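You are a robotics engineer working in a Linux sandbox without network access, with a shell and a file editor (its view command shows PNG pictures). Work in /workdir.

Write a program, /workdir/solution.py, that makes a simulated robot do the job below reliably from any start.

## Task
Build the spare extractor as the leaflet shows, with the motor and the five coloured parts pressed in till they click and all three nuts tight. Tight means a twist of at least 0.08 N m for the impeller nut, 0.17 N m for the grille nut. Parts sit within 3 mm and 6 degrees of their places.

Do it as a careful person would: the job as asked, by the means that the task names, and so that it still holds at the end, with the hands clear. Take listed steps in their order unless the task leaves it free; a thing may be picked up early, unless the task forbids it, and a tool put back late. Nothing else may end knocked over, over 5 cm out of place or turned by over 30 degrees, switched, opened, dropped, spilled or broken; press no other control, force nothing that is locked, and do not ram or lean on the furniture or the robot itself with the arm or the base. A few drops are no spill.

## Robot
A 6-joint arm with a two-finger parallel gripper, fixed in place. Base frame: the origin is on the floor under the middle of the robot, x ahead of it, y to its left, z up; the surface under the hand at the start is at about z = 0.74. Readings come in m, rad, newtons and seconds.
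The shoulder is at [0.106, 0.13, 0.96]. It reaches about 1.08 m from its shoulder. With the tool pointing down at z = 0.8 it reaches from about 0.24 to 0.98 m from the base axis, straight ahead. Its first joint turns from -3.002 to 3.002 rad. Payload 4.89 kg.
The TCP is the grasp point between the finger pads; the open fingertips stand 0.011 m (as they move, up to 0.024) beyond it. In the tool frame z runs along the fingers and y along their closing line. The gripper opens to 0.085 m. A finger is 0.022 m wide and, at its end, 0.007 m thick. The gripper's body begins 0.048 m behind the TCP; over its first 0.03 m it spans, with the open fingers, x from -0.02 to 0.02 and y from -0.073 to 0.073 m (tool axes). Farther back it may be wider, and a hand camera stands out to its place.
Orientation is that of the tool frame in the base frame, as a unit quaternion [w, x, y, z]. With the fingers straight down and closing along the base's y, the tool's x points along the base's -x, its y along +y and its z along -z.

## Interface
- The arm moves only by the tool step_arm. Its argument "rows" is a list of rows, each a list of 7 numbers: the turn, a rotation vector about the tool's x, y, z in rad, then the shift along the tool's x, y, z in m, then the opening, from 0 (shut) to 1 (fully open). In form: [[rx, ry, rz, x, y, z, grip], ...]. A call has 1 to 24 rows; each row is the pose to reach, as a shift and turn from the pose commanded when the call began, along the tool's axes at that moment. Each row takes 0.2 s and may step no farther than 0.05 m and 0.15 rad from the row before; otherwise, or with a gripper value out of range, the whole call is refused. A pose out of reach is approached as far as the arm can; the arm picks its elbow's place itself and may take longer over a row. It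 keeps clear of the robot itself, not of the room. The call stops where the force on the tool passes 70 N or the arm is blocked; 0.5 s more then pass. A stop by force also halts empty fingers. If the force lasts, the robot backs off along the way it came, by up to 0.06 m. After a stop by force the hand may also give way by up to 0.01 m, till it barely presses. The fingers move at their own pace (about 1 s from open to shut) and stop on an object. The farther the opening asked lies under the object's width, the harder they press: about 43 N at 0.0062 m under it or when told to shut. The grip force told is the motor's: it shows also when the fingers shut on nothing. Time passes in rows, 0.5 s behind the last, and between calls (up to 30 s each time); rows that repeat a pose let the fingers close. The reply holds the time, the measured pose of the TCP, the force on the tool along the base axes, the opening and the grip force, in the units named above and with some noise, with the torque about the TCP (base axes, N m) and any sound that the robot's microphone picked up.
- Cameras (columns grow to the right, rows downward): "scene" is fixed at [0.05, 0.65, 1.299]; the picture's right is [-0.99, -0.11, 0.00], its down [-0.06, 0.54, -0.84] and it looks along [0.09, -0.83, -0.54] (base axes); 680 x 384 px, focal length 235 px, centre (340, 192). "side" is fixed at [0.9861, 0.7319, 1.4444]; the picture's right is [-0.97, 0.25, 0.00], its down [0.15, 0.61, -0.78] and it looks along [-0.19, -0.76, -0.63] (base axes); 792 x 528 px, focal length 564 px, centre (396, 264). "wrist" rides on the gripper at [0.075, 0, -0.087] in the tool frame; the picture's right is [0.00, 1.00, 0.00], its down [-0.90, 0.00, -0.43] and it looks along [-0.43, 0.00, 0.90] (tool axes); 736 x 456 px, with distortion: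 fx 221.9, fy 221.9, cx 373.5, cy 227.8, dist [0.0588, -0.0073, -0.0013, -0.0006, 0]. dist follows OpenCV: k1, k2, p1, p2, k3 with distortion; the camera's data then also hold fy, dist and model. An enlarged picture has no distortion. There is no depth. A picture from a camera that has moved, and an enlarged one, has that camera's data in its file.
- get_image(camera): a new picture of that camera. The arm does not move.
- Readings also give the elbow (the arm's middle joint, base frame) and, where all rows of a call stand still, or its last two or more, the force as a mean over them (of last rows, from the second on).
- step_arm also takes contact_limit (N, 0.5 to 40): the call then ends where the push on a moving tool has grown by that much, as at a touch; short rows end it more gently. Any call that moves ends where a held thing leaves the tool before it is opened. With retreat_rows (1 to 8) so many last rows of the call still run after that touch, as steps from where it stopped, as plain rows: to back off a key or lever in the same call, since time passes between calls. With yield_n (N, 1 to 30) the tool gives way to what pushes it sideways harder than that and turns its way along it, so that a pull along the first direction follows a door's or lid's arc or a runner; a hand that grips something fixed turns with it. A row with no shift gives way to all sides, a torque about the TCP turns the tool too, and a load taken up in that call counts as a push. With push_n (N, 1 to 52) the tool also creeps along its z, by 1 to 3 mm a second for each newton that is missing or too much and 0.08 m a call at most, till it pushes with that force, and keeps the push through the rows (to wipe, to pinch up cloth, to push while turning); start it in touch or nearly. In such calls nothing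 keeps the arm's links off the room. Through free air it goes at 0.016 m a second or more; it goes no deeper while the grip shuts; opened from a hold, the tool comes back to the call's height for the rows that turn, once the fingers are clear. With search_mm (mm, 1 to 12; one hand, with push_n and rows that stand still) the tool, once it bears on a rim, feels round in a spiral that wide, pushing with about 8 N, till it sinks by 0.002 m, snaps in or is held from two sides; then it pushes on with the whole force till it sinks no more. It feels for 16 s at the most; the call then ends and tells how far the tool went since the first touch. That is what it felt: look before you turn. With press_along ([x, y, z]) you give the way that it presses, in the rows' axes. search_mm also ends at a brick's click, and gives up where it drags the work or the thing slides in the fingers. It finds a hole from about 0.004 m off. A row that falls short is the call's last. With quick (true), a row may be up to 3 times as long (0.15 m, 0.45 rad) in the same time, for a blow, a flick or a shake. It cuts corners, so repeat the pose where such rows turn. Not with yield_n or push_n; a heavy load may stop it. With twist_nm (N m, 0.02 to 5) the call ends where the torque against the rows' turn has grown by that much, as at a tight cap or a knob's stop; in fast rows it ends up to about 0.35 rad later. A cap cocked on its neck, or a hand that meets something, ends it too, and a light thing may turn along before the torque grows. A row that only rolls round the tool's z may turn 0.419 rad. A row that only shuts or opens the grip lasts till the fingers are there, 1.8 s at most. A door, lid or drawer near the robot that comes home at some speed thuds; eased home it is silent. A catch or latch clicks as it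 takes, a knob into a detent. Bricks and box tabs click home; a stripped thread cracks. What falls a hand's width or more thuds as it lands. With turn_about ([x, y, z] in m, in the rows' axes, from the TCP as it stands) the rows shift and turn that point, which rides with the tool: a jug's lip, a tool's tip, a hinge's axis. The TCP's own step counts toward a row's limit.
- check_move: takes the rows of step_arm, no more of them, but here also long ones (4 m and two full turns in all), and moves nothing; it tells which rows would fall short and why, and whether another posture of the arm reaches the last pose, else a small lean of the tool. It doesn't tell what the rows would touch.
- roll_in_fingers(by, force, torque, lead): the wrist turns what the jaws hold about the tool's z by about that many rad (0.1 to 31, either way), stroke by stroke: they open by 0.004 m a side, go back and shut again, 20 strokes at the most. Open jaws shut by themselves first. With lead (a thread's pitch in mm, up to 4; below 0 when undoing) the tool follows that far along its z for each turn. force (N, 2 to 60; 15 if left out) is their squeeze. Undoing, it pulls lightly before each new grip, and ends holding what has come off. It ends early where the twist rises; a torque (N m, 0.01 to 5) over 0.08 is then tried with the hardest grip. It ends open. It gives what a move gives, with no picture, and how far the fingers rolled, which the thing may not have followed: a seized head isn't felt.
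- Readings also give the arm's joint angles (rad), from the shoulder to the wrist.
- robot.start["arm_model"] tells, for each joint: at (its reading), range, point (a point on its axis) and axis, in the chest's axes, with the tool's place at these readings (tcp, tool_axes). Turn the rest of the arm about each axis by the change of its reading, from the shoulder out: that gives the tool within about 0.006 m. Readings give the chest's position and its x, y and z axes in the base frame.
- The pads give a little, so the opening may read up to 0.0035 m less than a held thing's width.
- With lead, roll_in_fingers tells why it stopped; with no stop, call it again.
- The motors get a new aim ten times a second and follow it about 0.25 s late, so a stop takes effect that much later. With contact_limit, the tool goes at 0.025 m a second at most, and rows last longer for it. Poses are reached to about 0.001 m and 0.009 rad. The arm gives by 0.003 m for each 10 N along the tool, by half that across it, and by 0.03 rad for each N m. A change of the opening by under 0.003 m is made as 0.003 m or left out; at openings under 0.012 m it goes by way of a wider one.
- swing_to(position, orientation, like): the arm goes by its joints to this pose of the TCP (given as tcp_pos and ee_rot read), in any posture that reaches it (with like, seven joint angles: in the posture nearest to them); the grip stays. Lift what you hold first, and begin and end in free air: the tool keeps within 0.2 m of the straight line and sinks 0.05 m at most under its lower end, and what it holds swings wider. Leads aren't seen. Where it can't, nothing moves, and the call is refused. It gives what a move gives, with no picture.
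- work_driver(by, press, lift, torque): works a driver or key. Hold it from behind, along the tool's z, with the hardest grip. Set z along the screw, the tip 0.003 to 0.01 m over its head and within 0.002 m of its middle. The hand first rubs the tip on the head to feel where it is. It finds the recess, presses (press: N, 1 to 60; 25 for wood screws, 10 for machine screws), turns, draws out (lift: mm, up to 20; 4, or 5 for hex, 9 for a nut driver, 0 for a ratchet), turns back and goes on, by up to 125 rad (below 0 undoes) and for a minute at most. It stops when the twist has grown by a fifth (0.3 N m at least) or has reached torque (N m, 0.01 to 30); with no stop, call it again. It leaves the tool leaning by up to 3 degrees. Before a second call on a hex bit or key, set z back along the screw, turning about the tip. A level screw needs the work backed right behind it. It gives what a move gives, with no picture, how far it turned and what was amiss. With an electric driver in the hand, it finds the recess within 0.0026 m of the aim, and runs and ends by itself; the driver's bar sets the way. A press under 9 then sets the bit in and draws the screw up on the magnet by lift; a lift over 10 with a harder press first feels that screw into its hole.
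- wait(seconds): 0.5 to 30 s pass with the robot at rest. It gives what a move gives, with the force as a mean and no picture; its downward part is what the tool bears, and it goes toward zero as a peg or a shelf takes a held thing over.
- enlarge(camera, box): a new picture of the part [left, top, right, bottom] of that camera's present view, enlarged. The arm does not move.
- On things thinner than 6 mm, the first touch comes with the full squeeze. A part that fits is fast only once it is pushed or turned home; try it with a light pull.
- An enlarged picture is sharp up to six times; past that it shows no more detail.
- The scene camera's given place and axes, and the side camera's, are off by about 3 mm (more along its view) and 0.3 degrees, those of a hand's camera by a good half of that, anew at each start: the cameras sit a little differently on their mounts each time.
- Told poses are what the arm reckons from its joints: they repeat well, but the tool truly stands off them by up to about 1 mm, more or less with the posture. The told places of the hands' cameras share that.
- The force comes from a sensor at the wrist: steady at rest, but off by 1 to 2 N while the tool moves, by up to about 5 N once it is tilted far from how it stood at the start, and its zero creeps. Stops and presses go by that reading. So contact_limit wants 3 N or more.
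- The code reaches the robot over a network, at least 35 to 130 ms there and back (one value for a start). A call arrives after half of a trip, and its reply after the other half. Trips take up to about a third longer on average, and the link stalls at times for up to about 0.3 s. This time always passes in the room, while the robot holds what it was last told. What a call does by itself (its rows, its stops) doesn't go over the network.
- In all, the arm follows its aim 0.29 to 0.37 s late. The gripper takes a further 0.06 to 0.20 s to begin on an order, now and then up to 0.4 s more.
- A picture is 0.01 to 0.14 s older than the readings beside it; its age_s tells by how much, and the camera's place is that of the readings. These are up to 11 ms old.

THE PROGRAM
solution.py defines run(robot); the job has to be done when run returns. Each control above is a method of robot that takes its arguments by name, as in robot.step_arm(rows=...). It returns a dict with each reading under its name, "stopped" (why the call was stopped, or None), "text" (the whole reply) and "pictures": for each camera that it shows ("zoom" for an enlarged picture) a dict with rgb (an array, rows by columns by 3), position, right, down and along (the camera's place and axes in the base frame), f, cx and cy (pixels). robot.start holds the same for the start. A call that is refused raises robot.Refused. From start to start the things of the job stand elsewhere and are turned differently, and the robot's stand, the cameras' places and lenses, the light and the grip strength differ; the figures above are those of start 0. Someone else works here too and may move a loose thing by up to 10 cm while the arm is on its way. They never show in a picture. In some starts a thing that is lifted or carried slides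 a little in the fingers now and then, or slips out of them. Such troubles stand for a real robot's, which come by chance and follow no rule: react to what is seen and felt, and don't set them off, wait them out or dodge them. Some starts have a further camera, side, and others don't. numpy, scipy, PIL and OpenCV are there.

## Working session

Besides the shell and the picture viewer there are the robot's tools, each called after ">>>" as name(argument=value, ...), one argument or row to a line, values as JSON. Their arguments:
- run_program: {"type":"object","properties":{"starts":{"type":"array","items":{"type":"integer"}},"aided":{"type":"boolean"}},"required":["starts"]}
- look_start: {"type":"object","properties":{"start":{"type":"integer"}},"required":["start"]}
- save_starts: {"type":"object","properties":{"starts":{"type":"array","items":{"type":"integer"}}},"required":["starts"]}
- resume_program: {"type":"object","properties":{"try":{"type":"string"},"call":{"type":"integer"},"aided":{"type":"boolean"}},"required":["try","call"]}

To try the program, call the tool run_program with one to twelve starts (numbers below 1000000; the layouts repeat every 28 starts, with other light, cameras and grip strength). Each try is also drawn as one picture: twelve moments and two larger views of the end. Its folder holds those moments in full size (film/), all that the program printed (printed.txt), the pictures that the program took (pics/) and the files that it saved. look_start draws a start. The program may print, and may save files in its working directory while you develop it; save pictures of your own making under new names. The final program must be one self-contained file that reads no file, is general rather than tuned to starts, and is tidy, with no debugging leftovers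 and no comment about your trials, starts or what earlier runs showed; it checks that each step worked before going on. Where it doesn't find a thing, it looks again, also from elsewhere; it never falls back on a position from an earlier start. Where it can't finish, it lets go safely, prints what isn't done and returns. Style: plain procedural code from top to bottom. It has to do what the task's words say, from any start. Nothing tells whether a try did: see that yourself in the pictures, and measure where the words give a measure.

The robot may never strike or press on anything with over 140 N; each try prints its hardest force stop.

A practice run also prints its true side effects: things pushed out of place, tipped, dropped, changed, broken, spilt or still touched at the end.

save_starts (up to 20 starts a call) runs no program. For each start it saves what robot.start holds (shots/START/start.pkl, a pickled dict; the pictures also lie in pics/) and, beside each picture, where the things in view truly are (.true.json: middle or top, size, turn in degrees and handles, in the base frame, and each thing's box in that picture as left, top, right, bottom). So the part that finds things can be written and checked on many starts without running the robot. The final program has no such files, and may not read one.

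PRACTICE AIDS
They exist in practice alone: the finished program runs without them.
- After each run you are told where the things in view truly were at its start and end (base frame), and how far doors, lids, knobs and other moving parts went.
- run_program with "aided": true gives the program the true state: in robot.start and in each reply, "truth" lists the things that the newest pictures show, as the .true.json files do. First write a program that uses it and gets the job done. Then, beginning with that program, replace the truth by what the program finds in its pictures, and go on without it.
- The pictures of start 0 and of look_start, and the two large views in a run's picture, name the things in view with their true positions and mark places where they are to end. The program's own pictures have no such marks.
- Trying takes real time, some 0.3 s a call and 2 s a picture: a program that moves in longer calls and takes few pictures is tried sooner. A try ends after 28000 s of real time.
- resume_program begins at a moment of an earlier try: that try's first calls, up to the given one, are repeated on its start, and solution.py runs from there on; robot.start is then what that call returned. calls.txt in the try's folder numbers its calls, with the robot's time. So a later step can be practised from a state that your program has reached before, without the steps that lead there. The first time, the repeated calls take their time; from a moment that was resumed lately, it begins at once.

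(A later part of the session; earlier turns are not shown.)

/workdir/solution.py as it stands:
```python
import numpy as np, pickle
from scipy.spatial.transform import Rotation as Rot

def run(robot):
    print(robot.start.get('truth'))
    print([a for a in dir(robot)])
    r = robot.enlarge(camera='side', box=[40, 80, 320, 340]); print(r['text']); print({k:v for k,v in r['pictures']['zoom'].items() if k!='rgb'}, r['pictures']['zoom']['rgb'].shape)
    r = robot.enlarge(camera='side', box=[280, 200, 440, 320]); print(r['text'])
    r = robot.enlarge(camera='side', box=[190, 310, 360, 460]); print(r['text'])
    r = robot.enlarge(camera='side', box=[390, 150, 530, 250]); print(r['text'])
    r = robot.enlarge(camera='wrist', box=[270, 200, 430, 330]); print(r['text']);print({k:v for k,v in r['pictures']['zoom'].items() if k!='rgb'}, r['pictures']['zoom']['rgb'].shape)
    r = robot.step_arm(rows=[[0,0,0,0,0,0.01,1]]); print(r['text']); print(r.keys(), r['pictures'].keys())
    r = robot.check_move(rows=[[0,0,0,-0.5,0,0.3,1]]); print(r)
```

View /workdir/runs/003_start0/pics/001_zoom.png

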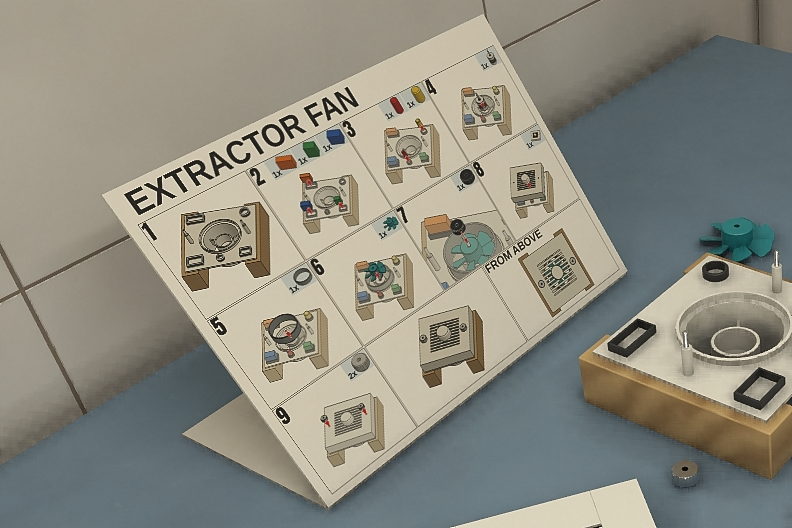

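View /workdir/runs/003_start0/pics/002_zoom.png

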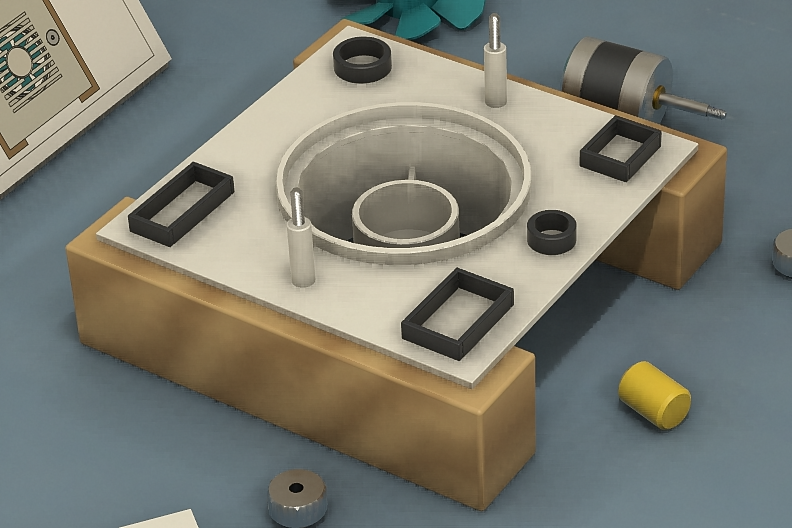

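View /workdir/runs/003_start0/pics/003_zoom.png

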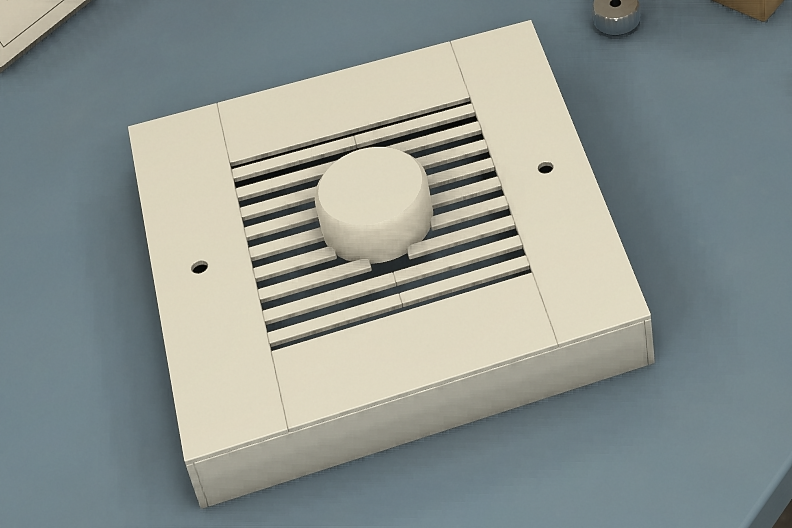

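View /workdir/runs/003_start0/pics/004_zoom.png

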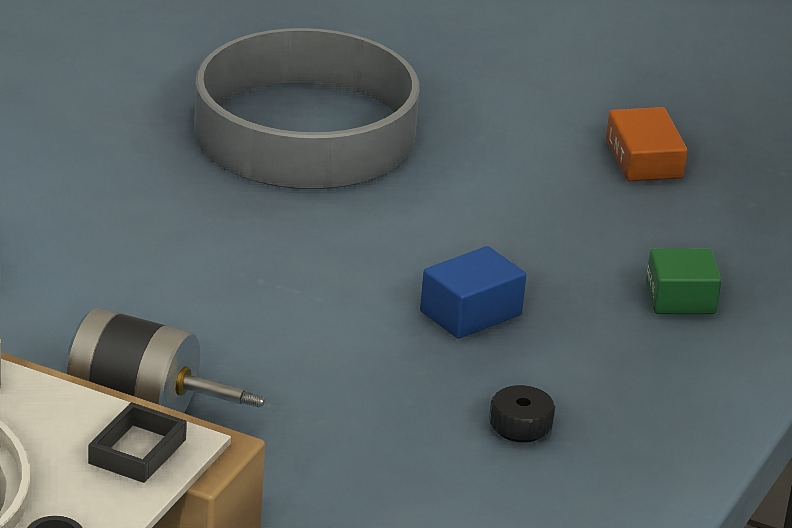

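```bash
cd /workdir; cat > dev/lib0.py <<'E'
import numpy as np, pickle, cv2
from scipy.spatial.transform import Rotation as Rot
S = {}
def unit(v):
    v=np.asarray(v,float); return v/np.linalg.norm(v)
def q2R(q): return Rot.from_quat([q[1],q[2],q[3],q[0]]).as_matrix()
def R2q(R):
    q=Rot.from_matrix(R).as_quat(); return [float(q[3]),float(q[0]),float(q[1]),float(q[2])]
def note(r):
    if 'tcp_pos' in r:
        S['r']=r; S['p']=np.array(r['tcp_pos']); S['R']=q2R(r['ee_rot']); S['q']=np.array(r['joint angles'])
    return r
def begin(robot):
    S['robot']=robot; note(robot.start); S['g']=1.0; S['cp']=S['p'].copy(); S['cR']=S['R'].copy(); S['n']=0
def tool(z,x):
    z=unit(z); x=np.asarray(x,float); x=unit(x-z*(x@z)); return np.column_stack([x,np.cross(z,x),z])
def go(p,R=None,g=None,step=0.045,**kw):
    if R is None: R=S['cR']
    if g is not None: S['g']=g
    p=np.asarray(p,float)
    while True:
        d=S['cR'].T@(p-S['cp']); w=Rot.from_matrix(S['cR'].T@R).as_rotvec()
        n=max(1,int(np.ceil(max(np.linalg.norm(d)/step,np.linalg.norm(w)/0.14))))
        m=min(n,24)
        rows=[[*map(float,w*i/n),*map(float,d*i/n),S['g']] for i in range(1,m+1)]
        r=note(S['robot'].step_arm(rows=rows,**kw))
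        if r['stopped']:
            S['cp']=S['p'].copy(); S['cR']=S['R'].copy(); print('stopped',r['stopped']); return r
        S['cp']=S['cp']+S['cR']@d*m/n; S['cR']=S['cR']@Rot.from_rotvec(w*m/n).as_matrix()
        if m==n: return r
def err():
    return np.round((S['p']-S['cp'])*1000,2), np.round(Rot.from_matrix(S['R']@S['cR'].T).as_rotvec(),4)
def project(c,P):
    P=np.atleast_2d(P)-c['position']
    x,y,z=P@c['right'],P@c['down'],P@c['along']; x=x/z;y=y/z
    if 'dist' in c:
        k1,k2,p1,p2,k3=c['dist']; r2=x*x+y*y; k=1+k1*r2+k2*r2**2+k3*r2**3
        x,y=x*k+2*p1*x*y+p2*(r2+2*x*x), y*k+p1*(r2+2*y*y)+2*p2*x*y
    return np.stack([c['cx']+c['f']*x,c['cy']+c.get('fy',c['f'])*y],-1)
def shot(cam='wrist',name=None):
    r=S['robot'].get_image(camera=cam); c=r['pictures'][cam]; S[cam]=c
    if name: pickle.dump(c,open(name+'.pkl','wb'))
    return c
def zoom(P,rad,cam='wrist',name=None):
    c=shot(cam)
    u=project(c,P)[0]; d=np.linalg.norm(np.asarray(P)-c['position']); h=rad/d*c['f']; H,W=c['rgb'].shape[:2]
    box=[max(0,u[0]-h*1.5),max(0,u[1]-h),min(W,u[0]+h*1.5),min(H,u[1]+h)]
    r=S['robot'].enlarge(camera=cam,box=[int(b) for b in box]); z=r['pictures']['zoom']
    if name: pickle.dump(z,open(name+'.pkl','wb'))
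    return z
CAM=np.array([0.075,0,-0.087])
def view(P,dirn,dist,x):
    """tool pose whose camera looks at P along dirn"""
    a=np.arctan2(0.43,0.9026)
    Rc=tool(dirn,x); R=Rc@Rot.from_rotvec([0,a,0]).as_matrix()
    return np.asarray(P)-unit(dirn)*dist-R@CAM, R
E
cat dev/lib0.py > solution.py; cat >> solution.py <<'E'

def run(robot):
    begin(robot)
    T={t['name']:np.array(t['centre']) for t in robot.start['truth']}
    H=np.array([0.815,-0.145,0.79])
    L=H+np.array([0.2,-0.2,0.09])
    p,R=view(L,[0.6,-0.6,-0.55],0.45,[0,0,1]); go(p,R); print(err(),S['q'])
    c=shot()
    for b in ([240,110,500,330],[240,110,380,220],[360,110,500,220],[240,200,380,310],[360,200,500,310]):
        robot.enlarge(camera='wrist',box=b)
    p,R=view(H,[0.0,0,-1],0.30,[-1,1,0]); go(p,R); print(err(),S['q'])
    zoom(H,0.11)
    for n in ['timer module','humidity sensor','terminal block','motor capacitor','pilot lamp','fan motor','fan impeller','impeller nut','inlet ring']:
        p,R=view(T[n],[0.0,0,-1],0.22,[-1,0,0]); go(p,R); print(n,err(),S['q'])
        zoom(T[n],0.04 if n not in ('fan motor','fan impeller','inlet ring') else 0.06)
E
```

```text
(no output)
```

>>> run_program(
  starts=[0],
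  aided=true,
)

```text
start 0: the program crashed; ended at 8 s after 13 calls; force stops 0; side effects: none; picture: runs/004_start0/film.png
truly, at the start (base frame, m): inlet ring middle [0.569, -0.433, 0.754], turned -34.0 degrees; fan impeller middle [0.784, -0.367, 0.752], turned -121.0 degrees; fan grille middle [1.033, 0.13, 0.766], turned -173.0 degrees; timer module middle [0.548, -0.267, 0.751], turned 18.0 degrees; humidity sensor middle [0.456, -0.256, 0.749], turned 76.0 degrees; terminal block middle [0.424, -0.371, 0.748], turned 82.0 degrees; motor capacitor middle [0.75, -0.022, 0.75], turned -153.0 degrees; pilot lamp middle [0.813, 0.07, 0.747], turned 94.0 degrees; fan motor middle [0.694, -0.224, 0.76], turned 50.0 degrees; impeller nut middle [0.558, -0.182, 0.746], turned -45.0 degrees; grille nut middle [0.658, -0.101, 0.747], turned -101.0 degrees; grille nut middle [0.907, 0.002, 0.747], turned -106.0 degrees
truly, at the end (base frame, m): inlet ring middle [0.569, -0.433, 0.754], turned -34.0 degrees; fan impeller middle [0.784, -0.367, 0.752], turned -121.0 degrees; fan grille middle [1.033, 0.13, 0.766], turned -173.0 degrees; timer module middle [0.548, -0.267, 0.751], turned 18.0 degrees; humidity sensor middle [0.456, -0.256, 0.749], turned 76.0 degrees; terminal block middle [0.424, -0.371, 0.748], turned 82.0 degrees; motor capacitor middle [0.75, -0.022, 0.75], turned -153.0 degrees; pilot lamp middle [0.813, 0.07, 0.747], turned 94.0 degrees; fan motor middle [0.694, -0.224, 0.76], turned 50.0 degrees; impeller nut middle [0.558, -0.182, 0.746], turned -45.0 degrees; grille nut middle [0.658, -0.101, 0.747], turned -101.0 degrees; grille nut middle [0.907, 0.002, 0.747], turned -106.0 degrees
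(array([-69.68,  28.78,  24.82]), array([ 0.5099, -0.2117, -0.5858])) [-0.052  0.482  0.     1.702  2.824  2.562 -1.836]
(array([-91.52,  56.72,  59.7 ]), array([ 1.1302, -0.5717, -2.4716])) [-0.374  0.541  0.     2.059  3.971  1.511 -3.061]
timer module (array([183.41, 172.4 , 181.3 ]), array([-1.2825,  0.0921,  2.5169])) [-0.34   0.557  0.     2.014  3.946  1.527 -3.065]
Traceback (most recent call last):
  File "solution.py", line 71, in run
    zoom(T[n],0.04 if n not in ('fan motor','fan impeller','inlet ring') else 0.06)
    ~~~~^^^^^^^^^^^^^^^^^^^^^^^^^^^^^^^^^^^^^^^^^^^^^^^^^^^^^^^^^^^^^^^^^^^^^^^^^^^
  File "solution.py", line 48, in zoom
    r=S['robot'].enlarge(camera=cam,box=[int(b) for b in box]); z=r['pictures']['zoom']
Refused: 702 is not a number from 0 to 456
```

```bash
cd /workdir; cat >> dev/lib0.py <<'E'
def Rx(a): c,s=np.cos(a),np.sin(a); return np.array([[1,0,0],[0,c,-s],[0,s,c]])
def Ry(a): c,s=np.cos(a),np.sin(a); return np.array([[c,0,s],[0,1,0],[-s,0,c]])
def Rz(a): c,s=np.cos(a),np.sin(a); return np.array([[c,-s,0],[s,c,0],[0,0,1]])
BASE=np.array([0.06,0,0.96]); L1,L2,LAT,L3,L4=0.425,0.392,0.134,0.1,0.2422
FLIP=np.diag([-1.,1,-1])
LO=np.array([-2.967,-1.658,0,0.035,-1.152,-2.967,-3.054]); HI=np.array([2.967,1.955,0,2.862,4.765,2.967,3.054])
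def fk(q):
    ph=q[1]+q[3]-q[4]; A=Rz(q[0])
    R=A@Ry(ph)@Rx(np.pi/2-q[5])@Rz(-q[6])@FLIP
    w=np.array([L1*np.sin(q[1])+L2*np.sin(q[1]+q[3])+L3*np.cos(ph),LAT,L1*np.cos(q[1])+L2*np.cos(q[1]+q[3])-L3*np.sin(ph)])
    return BASE+A@w+L4*R[:,2],R
def ik(p,R):
    w=np.asarray(p)-L4*R[:,2]-BASE; r=np.hypot(w[0],w[1])
    if r<LAT+0.02: return None
    q1=np.arctan2(w[1],w[0])-np.arcsin(LAT/r); M=Rz(-q1)@R@FLIP; z=-M[:,2]
    q6=np.arccos(np.clip(z[1],-1,1)); ph=np.arctan2(-z[0],-z[2])
    N=(Ry(ph)@Rx(np.pi/2-q6)).T@M; q7=-np.arctan2(N[1,0],N[0,0])
    a=np.sqrt(r*r-LAT*LAT)-L3*np.cos(ph); b=w[2]+L3*np.sin(ph)
    c=(a*a+b*b-L1*L1-L2*L2)/(2*L1*L2)
    if abs(c)>1: return None
    q4=np.arccos(c); q2=np.arctan2(a,b)-np.arctan2(L2*np.sin(q4),L1+L2*np.cos(q4))
    q=np.array([q1,q2,0,q4,q2+q4-ph,q6,q7])
    return q if np.all(q>=LO) and np.all(q<=HI) else None
def jgo(p,R,g=None):
    """joint-space move by rows"""
    if g is not None: S['g']=g
    q1=ik(p,R); q0=ik(S['cp'],S['cR'])
    if q1 is None: print('unreachable',p); return None
    n=1
    while True:
        P=[fk(q0+(q1-q0)*i/n) for i in range(n+1)]
        if all(np.linalg.norm(a[0]-b[0])<0.047 and Rot.from_matrix(a[1].T@b[1]).magnitude()<0.145 for a,b in zip(P,P[1:])): break
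        n+=1
    P=P[1:]
    while P:
        rows=[[*map(float,Rot.from_matrix(S['cR'].T@b).as_rotvec()),*map(float,S['cR'].T@(a-S['cp'])),S['g']] for a,b in P[:20]]
        r=note(S['robot'].step_arm(rows=rows))
        if r['stopped']:
            S['cp']=S['p'].copy(); S['cR']=S['R'].copy(); print('stopped',r['stopped']); return r
        S['cp'],S['cR']=P[:20][-1]; P=P[20:]
    return r
E
cat > dev/t.py <<'E'
import sys; sys.path.insert(0,'dev')
from lib0 import *
for s in range(0,28,3):
    d=pickle.load(open(f'shots/{s}/start.pkl','rb'))
    q=np.array(d['arm_model']['at']); p,R=fk(q)
    print(np.round((p-d['tcp_pos'])*1000,1), np.round(ik(d['tcp_pos'],q2R(d['ee_rot']))-q,4), np.round((p-BASE*[0,0,1]-d['arm_model']['tcp'])*1000,2))
H=np.array([0.815,-0.145,0.79]);L=H+np.array([0.2,-0.2,0.09])
print(ik(*view(L,[0.6,-0.6,-0.55],0.45,[0,0,-1])))
E
python3 dev/t.py
cat dev/lib0.py > solution.py; cat >> solution.py <<'E'

def run(robot):
    begin(robot)
    T={t['name']:np.array(t['centre']) for t in robot.start['truth']}
    H=np.array([0.815,-0.145,0.79])
    L=H+np.array([0.2,-0.2,0.09])
    p,R=view(L,[0.6,-0.6,-0.55],0.45,[0,0,-1]); jgo(p,R); print(err(),S['q'])
    c=shot()
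    for b in ([240,110,500,330],[240,110,380,220],[360,110,500,220],[240,200,380,310],[360,200,500,310]):
        robot.enlarge(camera='wrist',box=b)
    p,R=view(H,[0.0,0,-1],0.30,[-1,1,0]); jgo(p,R); print(err(),S['q'])
    zoom(H,0.11)
    for n in ['timer module','humidity sensor','terminal block','motor capacitor','pilot lamp','fan motor','fan impeller','impeller nut','inlet ring']:
        p,R=view(T[n],[0.3,0,-1],0.22,[-1,0,0]); jgo(p,R); print(n,err(),S['q'])
        zoom(T[n],0.04 if n not in ('fan motor','fan impeller','inlet ring') else 0.06)
E
```

```text
[-0.2  0.1 -0.1] [ 0.0003  0.0008  0.     -0.0012 -0.0007  0.0008  0.001 ] [-0.02  0.03 -0.09]
[ 0.3 -0.  -0.2] [-0.0005 -0.0007  0.      0.0004  0.0005  0.0002  0.0007] [-0.02 -0.02 -0.18]
[-0.   0.1 -0.2] [-0.0004  0.      0.     -0.0006 -0.0009 -0.0002 -0.0006] [-0.03  0.   -0.18]
[ 0.1  0.  -0. ] [-0.0006 -0.0002  0.     -0.     -0.0006 -0.0007 -0.0003] [-0.02  0.01 -0.13]
[-0.  -0.  -0.2] [ 0.0001 -0.0003  0.     -0.0001 -0.     -0.     -0.0001] [-0.03 -0.04 -0.15]
[ 0.1  0.  -0.1] [-0.0002  0.0001  0.     -0.0007 -0.0014 -0.0004 -0.0017] [ 0.07  0.01 -0.13]
[-0.   0.2 -0.2] [-0.0007  0.      0.     -0.0007 -0.0012 -0.0005 -0.0006] [-0.03 -0.06 -0.13]
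[-0.   0.   0.1] [-0.0001  0.0003  0.     -0.0003 -0.0004 -0.0004 -0.0003] [-0.05 -0.06 -0.04]
[-0.1 -0.  -0.1] [ 0.0002  0.0005  0.     -0.0008 -0.0008  0.0002  0.0005] [ 0.04 -0.04 -0.23]
[-0.  -0.1 -0.1] [ 0.      0.0003  0.     -0.0009 -0.0011  0.0002  0.0002] [-0.04  0.1  -0.17]
[-0.2956178   0.47874819  0.          1.32013989  2.29585778  1.81969186
  0.4263217 ]
```

>>> run_program(
  starts=[0],
  aided=true,
)

```text
start 0: the program ran to its end; ended at 26 s after 36 calls; force stops 0; side effects: none; picture: runs/005_start0/film.png
truly, at the start (base frame, m): inlet ring middle [0.569, -0.433, 0.754], turned -34.0 degrees; fan impeller middle [0.784, -0.367, 0.752], turned -121.0 degrees; fan grille middle [1.033, 0.13, 0.766], turned -173.0 degrees; timer module middle [0.548, -0.267, 0.751], turned 18.0 degrees; humidity sensor middle [0.456, -0.256, 0.749], turned 76.0 degrees; terminal block middle [0.424, -0.371, 0.748], turned 82.0 degrees; motor capacitor middle [0.75, -0.022, 0.75], turned -153.0 degrees; pilot lamp middle [0.813, 0.07, 0.747], turned 94.0 degrees; fan motor middle [0.694, -0.224, 0.76], turned 50.0 degrees; impeller nut middle [0.558, -0.182, 0.746], turned -45.0 degrees; grille nut middle [0.658, -0.101, 0.747], turned -101.0 degrees; grille nut middle [0.907, 0.002, 0.747], turned -106.0 degrees
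truly, at the end (base frame, m): inlet ring middle [0.569, -0.433, 0.754], turned -34.0 degrees; fan impeller middle [0.784, -0.367, 0.752], turned -121.0 degrees; fan grille middle [1.033, 0.13, 0.766], turned -173.0 degrees; timer module middle [0.548, -0.267, 0.751], turned 18.0 degrees; humidity sensor middle [0.456, -0.256, 0.749], turned 76.0 degrees; terminal block middle [0.424, -0.371, 0.748], turned 82.0 degrees; motor capacitor middle [0.75, -0.022, 0.75], turned -153.0 degrees; pilot lamp middle [0.813, 0.07, 0.747], turned 94.0 degrees; fan motor middle [0.694, -0.224, 0.76], turned 50.0 degrees; impeller nut middle [0.558, -0.182, 0.746], turned -45.0 degrees; grille nut middle [0.658, -0.101, 0.747], turned -101.0 degrees; grille nut middle [0.907, 0.002, 0.747], turned -106.0 degrees
(array([-0.38,  0.58,  0.28]), array([0.002 , 0.0047, 0.0007])) [-0.295  0.48   0.     1.316  2.286  1.819  0.426]
unreachable [ 0.83641915 -0.16641915  0.9792009 ]
(array([-0.38,  0.58,  0.28]), array([0.002 , 0.0047, 0.0007])) [-0.295  0.48   0.     1.316  2.286  1.819  0.426]
timer module (array([-0.24,  0.3 , -0.5 ]), array([ 0.0025, -0.007 ,  0.0058])) [-0.705  0.386  0.     1.843  2.115  1.665 -0.705]
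humidity sensor (array([ 0.06,  0.2 , -0.3 ]), array([ 0.0003, -0.009 ,  0.004 ])) [-0.81   0.216  0.     2.093  2.21   1.676 -0.808]
terminal block (array([-0.04, -0.1 , -0.4 ]), array([ 0.0023, -0.005 ,  0.0038])) [-1.     0.312  0.     1.97   2.201  1.695 -0.998]
motor capacitor (array([-0.24, -0.2 ,  0.2 ]), array([-0.0018, -0.001 ,  0.0021])) [-0.216  0.667  0.     1.37   1.89   1.606 -0.216]
pilot lamp (array([-0.44, -0.1 ,  0.2 ]), array([-0.0038,  0.001 ,  0.0023])) [-0.08   0.824  0.     1.096  1.766  1.588 -0.082]
fan motor (array([ 0.56,  1.  , -0.2 ]), array([-0.0018, -0.001 ,  0.0021])) [-0.513  0.616  0.     1.436  1.92   1.646 -0.51 ]
fan impeller (array([ 0.26,  1.  , -0.3 ]), array([0.0023, 0.001 , 0.0038])) [-0.609  0.967  0.     0.82   1.662  1.658 -0.606]
impeller nut (array([ 0.56, -0.1 , -0.4 ]), array([ 0.0002, -0.001 ,  0.002 ])) [-0.569  0.347  0.     1.911  2.131  1.653 -0.567]
inlet ring (array([ 0.56, -0.2 ,  0.1 ]), array([ 0.0002, -0.001 ,  0.002 ])) [-0.866  0.604  0.     1.482  1.988  1.686 -0.864]
```

```bash
cd /workdir; ls runs/005_start0/pics | grep png | tr '\n' ' '; cat > dev/tile.py <<'E'
import sys,cv2,numpy as np
out,cols,w=sys.argv[1],int(sys.argv[2]),int(sys.argv[3])
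ims=[]
for f in sys.argv[4:]:
    im=cv2.imread(f); h=int(w*0.64); s=min(w/im.shape[1],h/im.shape[0]); im=cv2.resize(im,None,fx=s,fy=s,interpolation=cv2.INTER_AREA)
    c=np.zeros((h,w,3),np.uint8); c[:im.shape[0],:im.shape[1]]=im[:h,:w]; cv2.putText(c,f.split('/')[-1][:-4],(4,16),0,0.5,(0,0,255),1); ims.append(c)
while len(ims)%cols: ims.append(np.zeros_like(ims[0]))
cv2.imwrite(out,np.vstack([np.hstack(ims[i:i+cols]) for i in range(0,len(ims),cols)]))
E
python3 dev/tile.py dev/a.png 2 736 runs/005_start0/pics/00[3-6]_zoom.png; python3 dev/tile.py dev/b.png 3 600 $(ls runs/005_start0/pics/*_zoom.png | tail -9)
```

```text
000_scene.png 000_side.png 000_wrist.png 002_wrist.png 003_zoom.png 004_zoom.png 005_zoom.png 006_zoom.png 007_zoom.png 008_wrist.png 009_zoom.png 012_wrist.png 013_zoom.png 015_wrist.png 016_zoom.png 018_wrist.png 019_zoom.png 022_wrist.png 023_zoom.png 025_wrist.png 026_zoom.png 028_wrist.png 030_zoom.png 032_wrist.png 033_zoom.png 036_wrist.png 037_zoom.png 039_wrist.png 040_zoom.png 
```

View /workdir/runs/005_start0/pics/002_zoom.png

```text
The path /workdir/runs/005_start0/pics/002_zoom.png does not exist. Please provide a valid path.
```

View /workdir/dev/b.png

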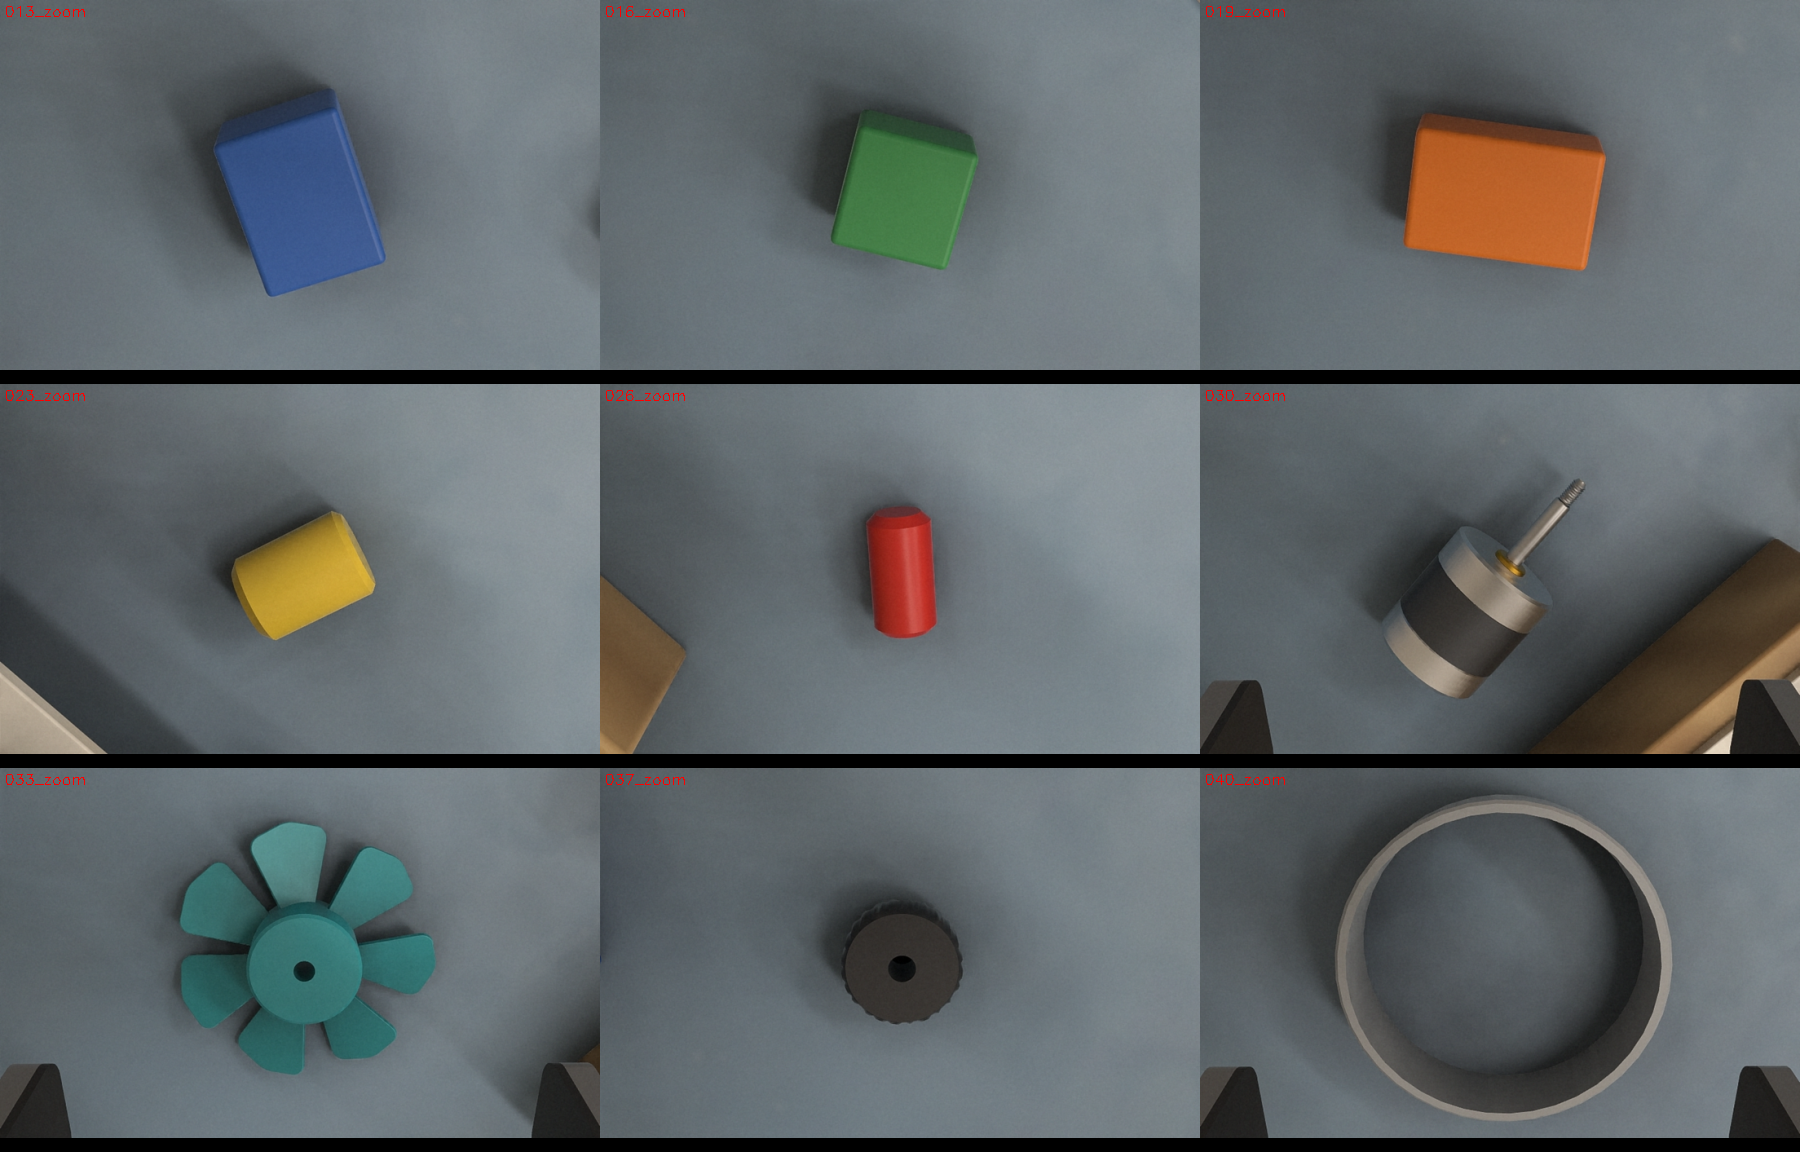

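```bash
cd /workdir; python3 - <<'E'
import cv2,numpy as np
ims=[cv2.imread(f'runs/005_start0/pics/00{i}_zoom.png')[::-1,::-1] for i in (7,6,5,4)]
h=min(i.shape[0] for i in ims)
ims=[cv2.resize(i[:h],None,fx=1.25,fy=1.25,interpolation=cv2.INTER_CUBIC) for i in ims]
cv2.imwrite('dev/a.png',np.vstack([np.hstack(ims[:2]),np.hstack(ims[2:])]))
E
```

```text
(no output)
```

View /workdir/dev/a.png

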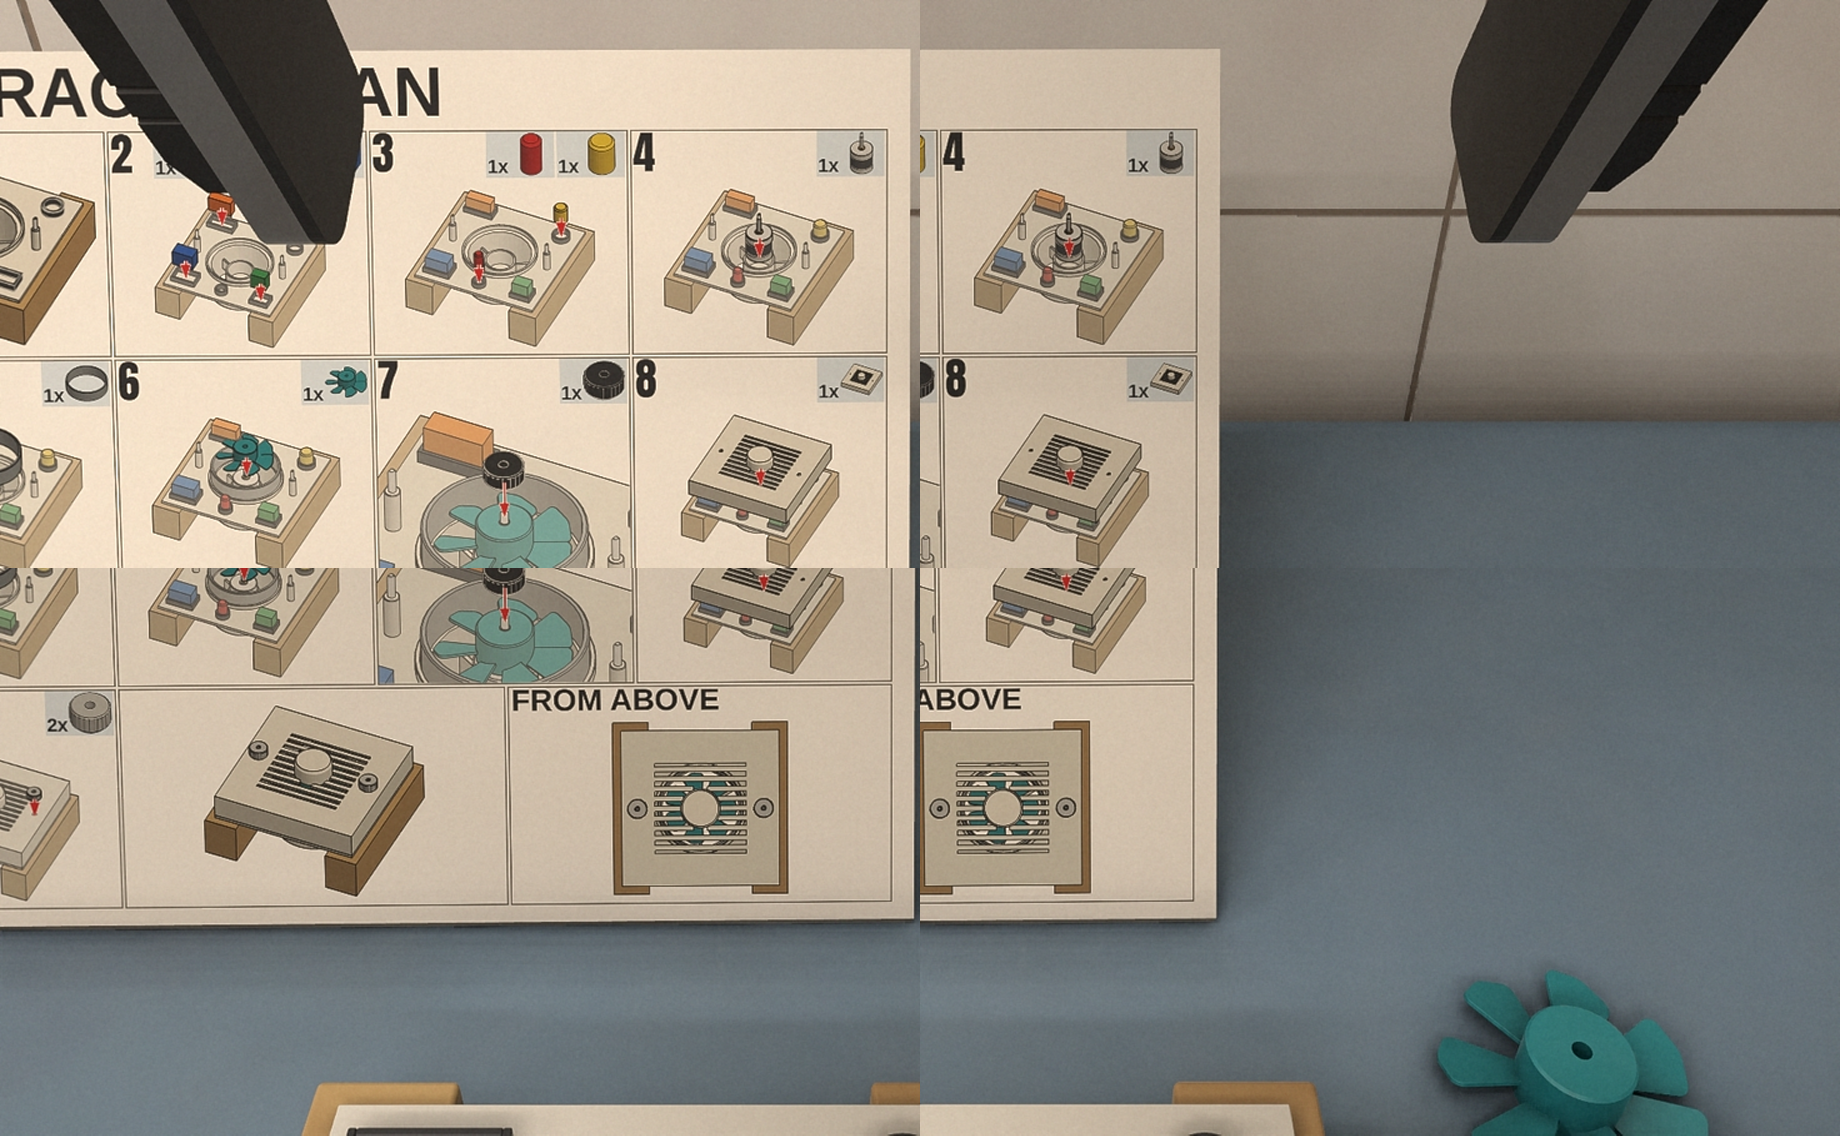

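```bash
cd /workdir; cat dev/lib0.py > solution.py; cat >> solution.py <<'E'

def run(robot):
    begin(robot)
    TT={t['name']:t for t in robot.start['truth']}
    T={t['name']:np.array(t['centre']) for t in robot.start['truth']}
    H=np.array([0.55,0.21,0.79])
    k=0
    for d,x in [([0.3,0,-1],[-1,0,0]),([0,0.3,-1],[0,-1,0]),([0,-0.3,-1],[0,1,0]),([-0.3,0.1,-1],[1,-0.3,0]),([0.7,0.7,-1],[-1,-1,0]),([0.7,-0.7,-1],[-1,1,0]),([0.02,0,-1],[-1,0,0])]:
        p,R=view(H,d,0.30,x)
        if jgo(p,R,g=1) is None: continue
        print(err(),S['q'])
        zoom(H,0.125,name=f'H{k}')
        for j,o in enumerate([(1,1),(1,-1),(-1,1),(-1,-1)]):
            z=zoom(H+0.05*np.array([*o,0]),0.055,name=f'H{k}_{j}')
        k+=1
    for n in ['timer module','humidity sensor','terminal block','motor capacitor','pilot lamp']:
        y=np.radians(TT[n]['yaw'])
        for s in (1,-1):
            a=s*np.array([np.sin(y),-np.cos(y),0])
            p,R=view(T[n],-a*1.0+[0,0,-1],0.2,a)
            if jgo(p,R) is None: continue
            zoom(T[n],0.025,name=f'{n[:3]}{s}')
    jgo([0.5,0.2,1.0],tool([0,0,-1],[-1,0,0]))
    zoom([0.5,0.2,1.08],0.15,cam='side',name='g0')
    jgo([0.5,0.2,1.0],tool([0,0,-1],[0,1,0]))
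    zoom([0.5,0.2,1.08],0.15,cam='side',name='g1')
    print(S['p'],S['R'])
E
```

```text
(no output)
```

>>> run_program(
  starts=[10],
  aided=true,
)

```text
start 10: the program ran to its end; ended at 88 s after 119 calls; force stops 0; side effects: none; picture: runs/006_start10/film.png
truly, at the start (base frame, m): inlet ring middle [0.703, -0.231, 0.754], turned -35.0 degrees; fan impeller middle [0.611, 0.025, 0.752], turned -106.0 degrees; fan grille middle [0.591, 0.601, 0.766], turned -87.0 degrees; timer module middle [0.636, -0.086, 0.751], turned -57.0 degrees; humidity sensor middle [0.348, -0.059, 0.749], turned 144.0 degrees; terminal block middle [0.342, 0.062, 0.748], turned -57.0 degrees; motor capacitor middle [0.57, 0.428, 0.75], turned 16.0 degrees; pilot lamp middle [0.422, 0.598, 0.747], turned -70.0 degrees; fan motor middle [0.494, 0.033, 0.76], turned -151.0 degrees; impeller nut middle [0.405, 0.486, 0.746], turned 42.0 degrees; grille nut middle [0.682, 0.235, 0.747], turned 171.0 degrees; grille nut middle [0.419, 0.027, 0.747], turned -38.0 degrees
truly, at the end (base frame, m): inlet ring middle [0.703, -0.231, 0.754], turned -35.0 degrees; fan impeller middle [0.611, 0.025, 0.752], turned -106.0 degrees; fan grille middle [0.591, 0.601, 0.766], turned -87.0 degrees; timer module middle [0.636, -0.086, 0.751], turned -57.0 degrees; humidity sensor middle [0.348, -0.059, 0.749], turned 144.0 degrees; terminal block middle [0.342, 0.062, 0.748], turned -57.0 degrees; motor capacitor middle [0.57, 0.428, 0.75], turned 16.0 degrees; pilot lamp middle [0.422, 0.598, 0.747], turned -70.0 degrees; fan motor middle [0.494, 0.033, 0.76], turned -151.0 degrees; impeller nut middle [0.405, 0.486, 0.746], turned 42.0 degrees; grille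 nut middle [0.682, 0.235, 0.747], turned 171.0 degrees; grille nut middle [0.419, 0.027, 0.747], turned -38.0 degrees; extractor fan leaflet middle [0.855, 0.293, 0.873], turned -100.0 degrees
(array([-0.05, -0.6 , -0.13]), array([0.0021, 0.003 , 0.0018])) [0.147 0.152 0.    1.799 1.799 1.548 0.141]
(array([-0.3 , -0.35,  0.77]), array([ 0.0045, -0.0012,  0.0029])) [ 0.171  0.143  0.     1.843  1.962  1.717 -1.401]
(array([-0.2 ,  0.15,  0.57]), array([ 0.0026,  0.0002, -0.0028])) [0.127 0.129 0.    1.873 2.023 1.415 1.703]
(array([-0.53, -0.38,  0.28]), array([0.0026, 0.0019, 0.0045])) [ 0.145  0.138  0.     1.895  2.161  1.616 -2.71 ]
(array([-0.2 , -0.1 ,  0.23]), array([ 0.0025, -0.0045, -0.0028])) [-0.173 -0.202  0.     2.375  2.374  1.295 -0.929]
(array([-0.3 ,  0.1 ,  0.33]), array([-0.0012,  0.001 , -0.0041])) [0.499 0.12  0.    2.037 2.253 1.894 1.272]
(array([ 0.1 , -0.  ,  0.43]), array([ 0.0004, -0.0016,  0.002 ])) [0.12  0.408 0.    1.443 1.433 1.52  0.108]
unreachable [0.30706483 0.03931284 0.83249372]
[0.5    0.2002 1.0002] [[ 2.82884300e-03  9.99995999e-01 -4.00119236e-06]
 [ 9.99991998e-01 -2.82884300e-03 -2.82884300e-03]
 [-2.82884300e-03  4.00119236e-06 -9.99995999e-01]]
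```

```bash
cd /workdir; ls runs/006_start10 | tr '\n' ' '; python3 - <<'E'
import pickle,cv2,glob
for f in glob.glob('runs/006_start10/*.pkl'):
    cv2.imwrite(f[:-4]+'.png',pickle.load(open(f,'rb'))['rgb'][:,:,::-1])
E
cd runs/006_start10; python3 ../../dev/tile.py ../../dev/a.png 3 600 H?.png g0.png g1.png;  python3 ../../dev/tile.py ../../dev/b.png 4 450 tim*.png hum*.png ter*.png mot*.png pil*.png
```

```text
H0.pkl H0_0.pkl H0_1.pkl H0_2.pkl H0_3.pkl H1.pkl H1_0.pkl H1_1.pkl H1_2.pkl H1_3.pkl H2.pkl H2_0.pkl H2_1.pkl H2_2.pkl H2_3.pkl H3.pkl H3_0.pkl H3_1.pkl H3_2.pkl H3_3.pkl H4.pkl H4_0.pkl H4_1.pkl H4_2.pkl H4_3.pkl H5.pkl H5_0.pkl H5_1.pkl H5_2.pkl H5_3.pkl H6.pkl H6_0.pkl H6_1.pkl H6_2.pkl H6_3.pkl calls.txt film film.png g0.pkl g1.pkl hum-1.pkl hum1.pkl mot-1.pkl mot1.pkl pics pil-1.pkl pil1.pkl printed.txt solution.py ter-1.pkl tim-1.pkl tim1.pkl 
```

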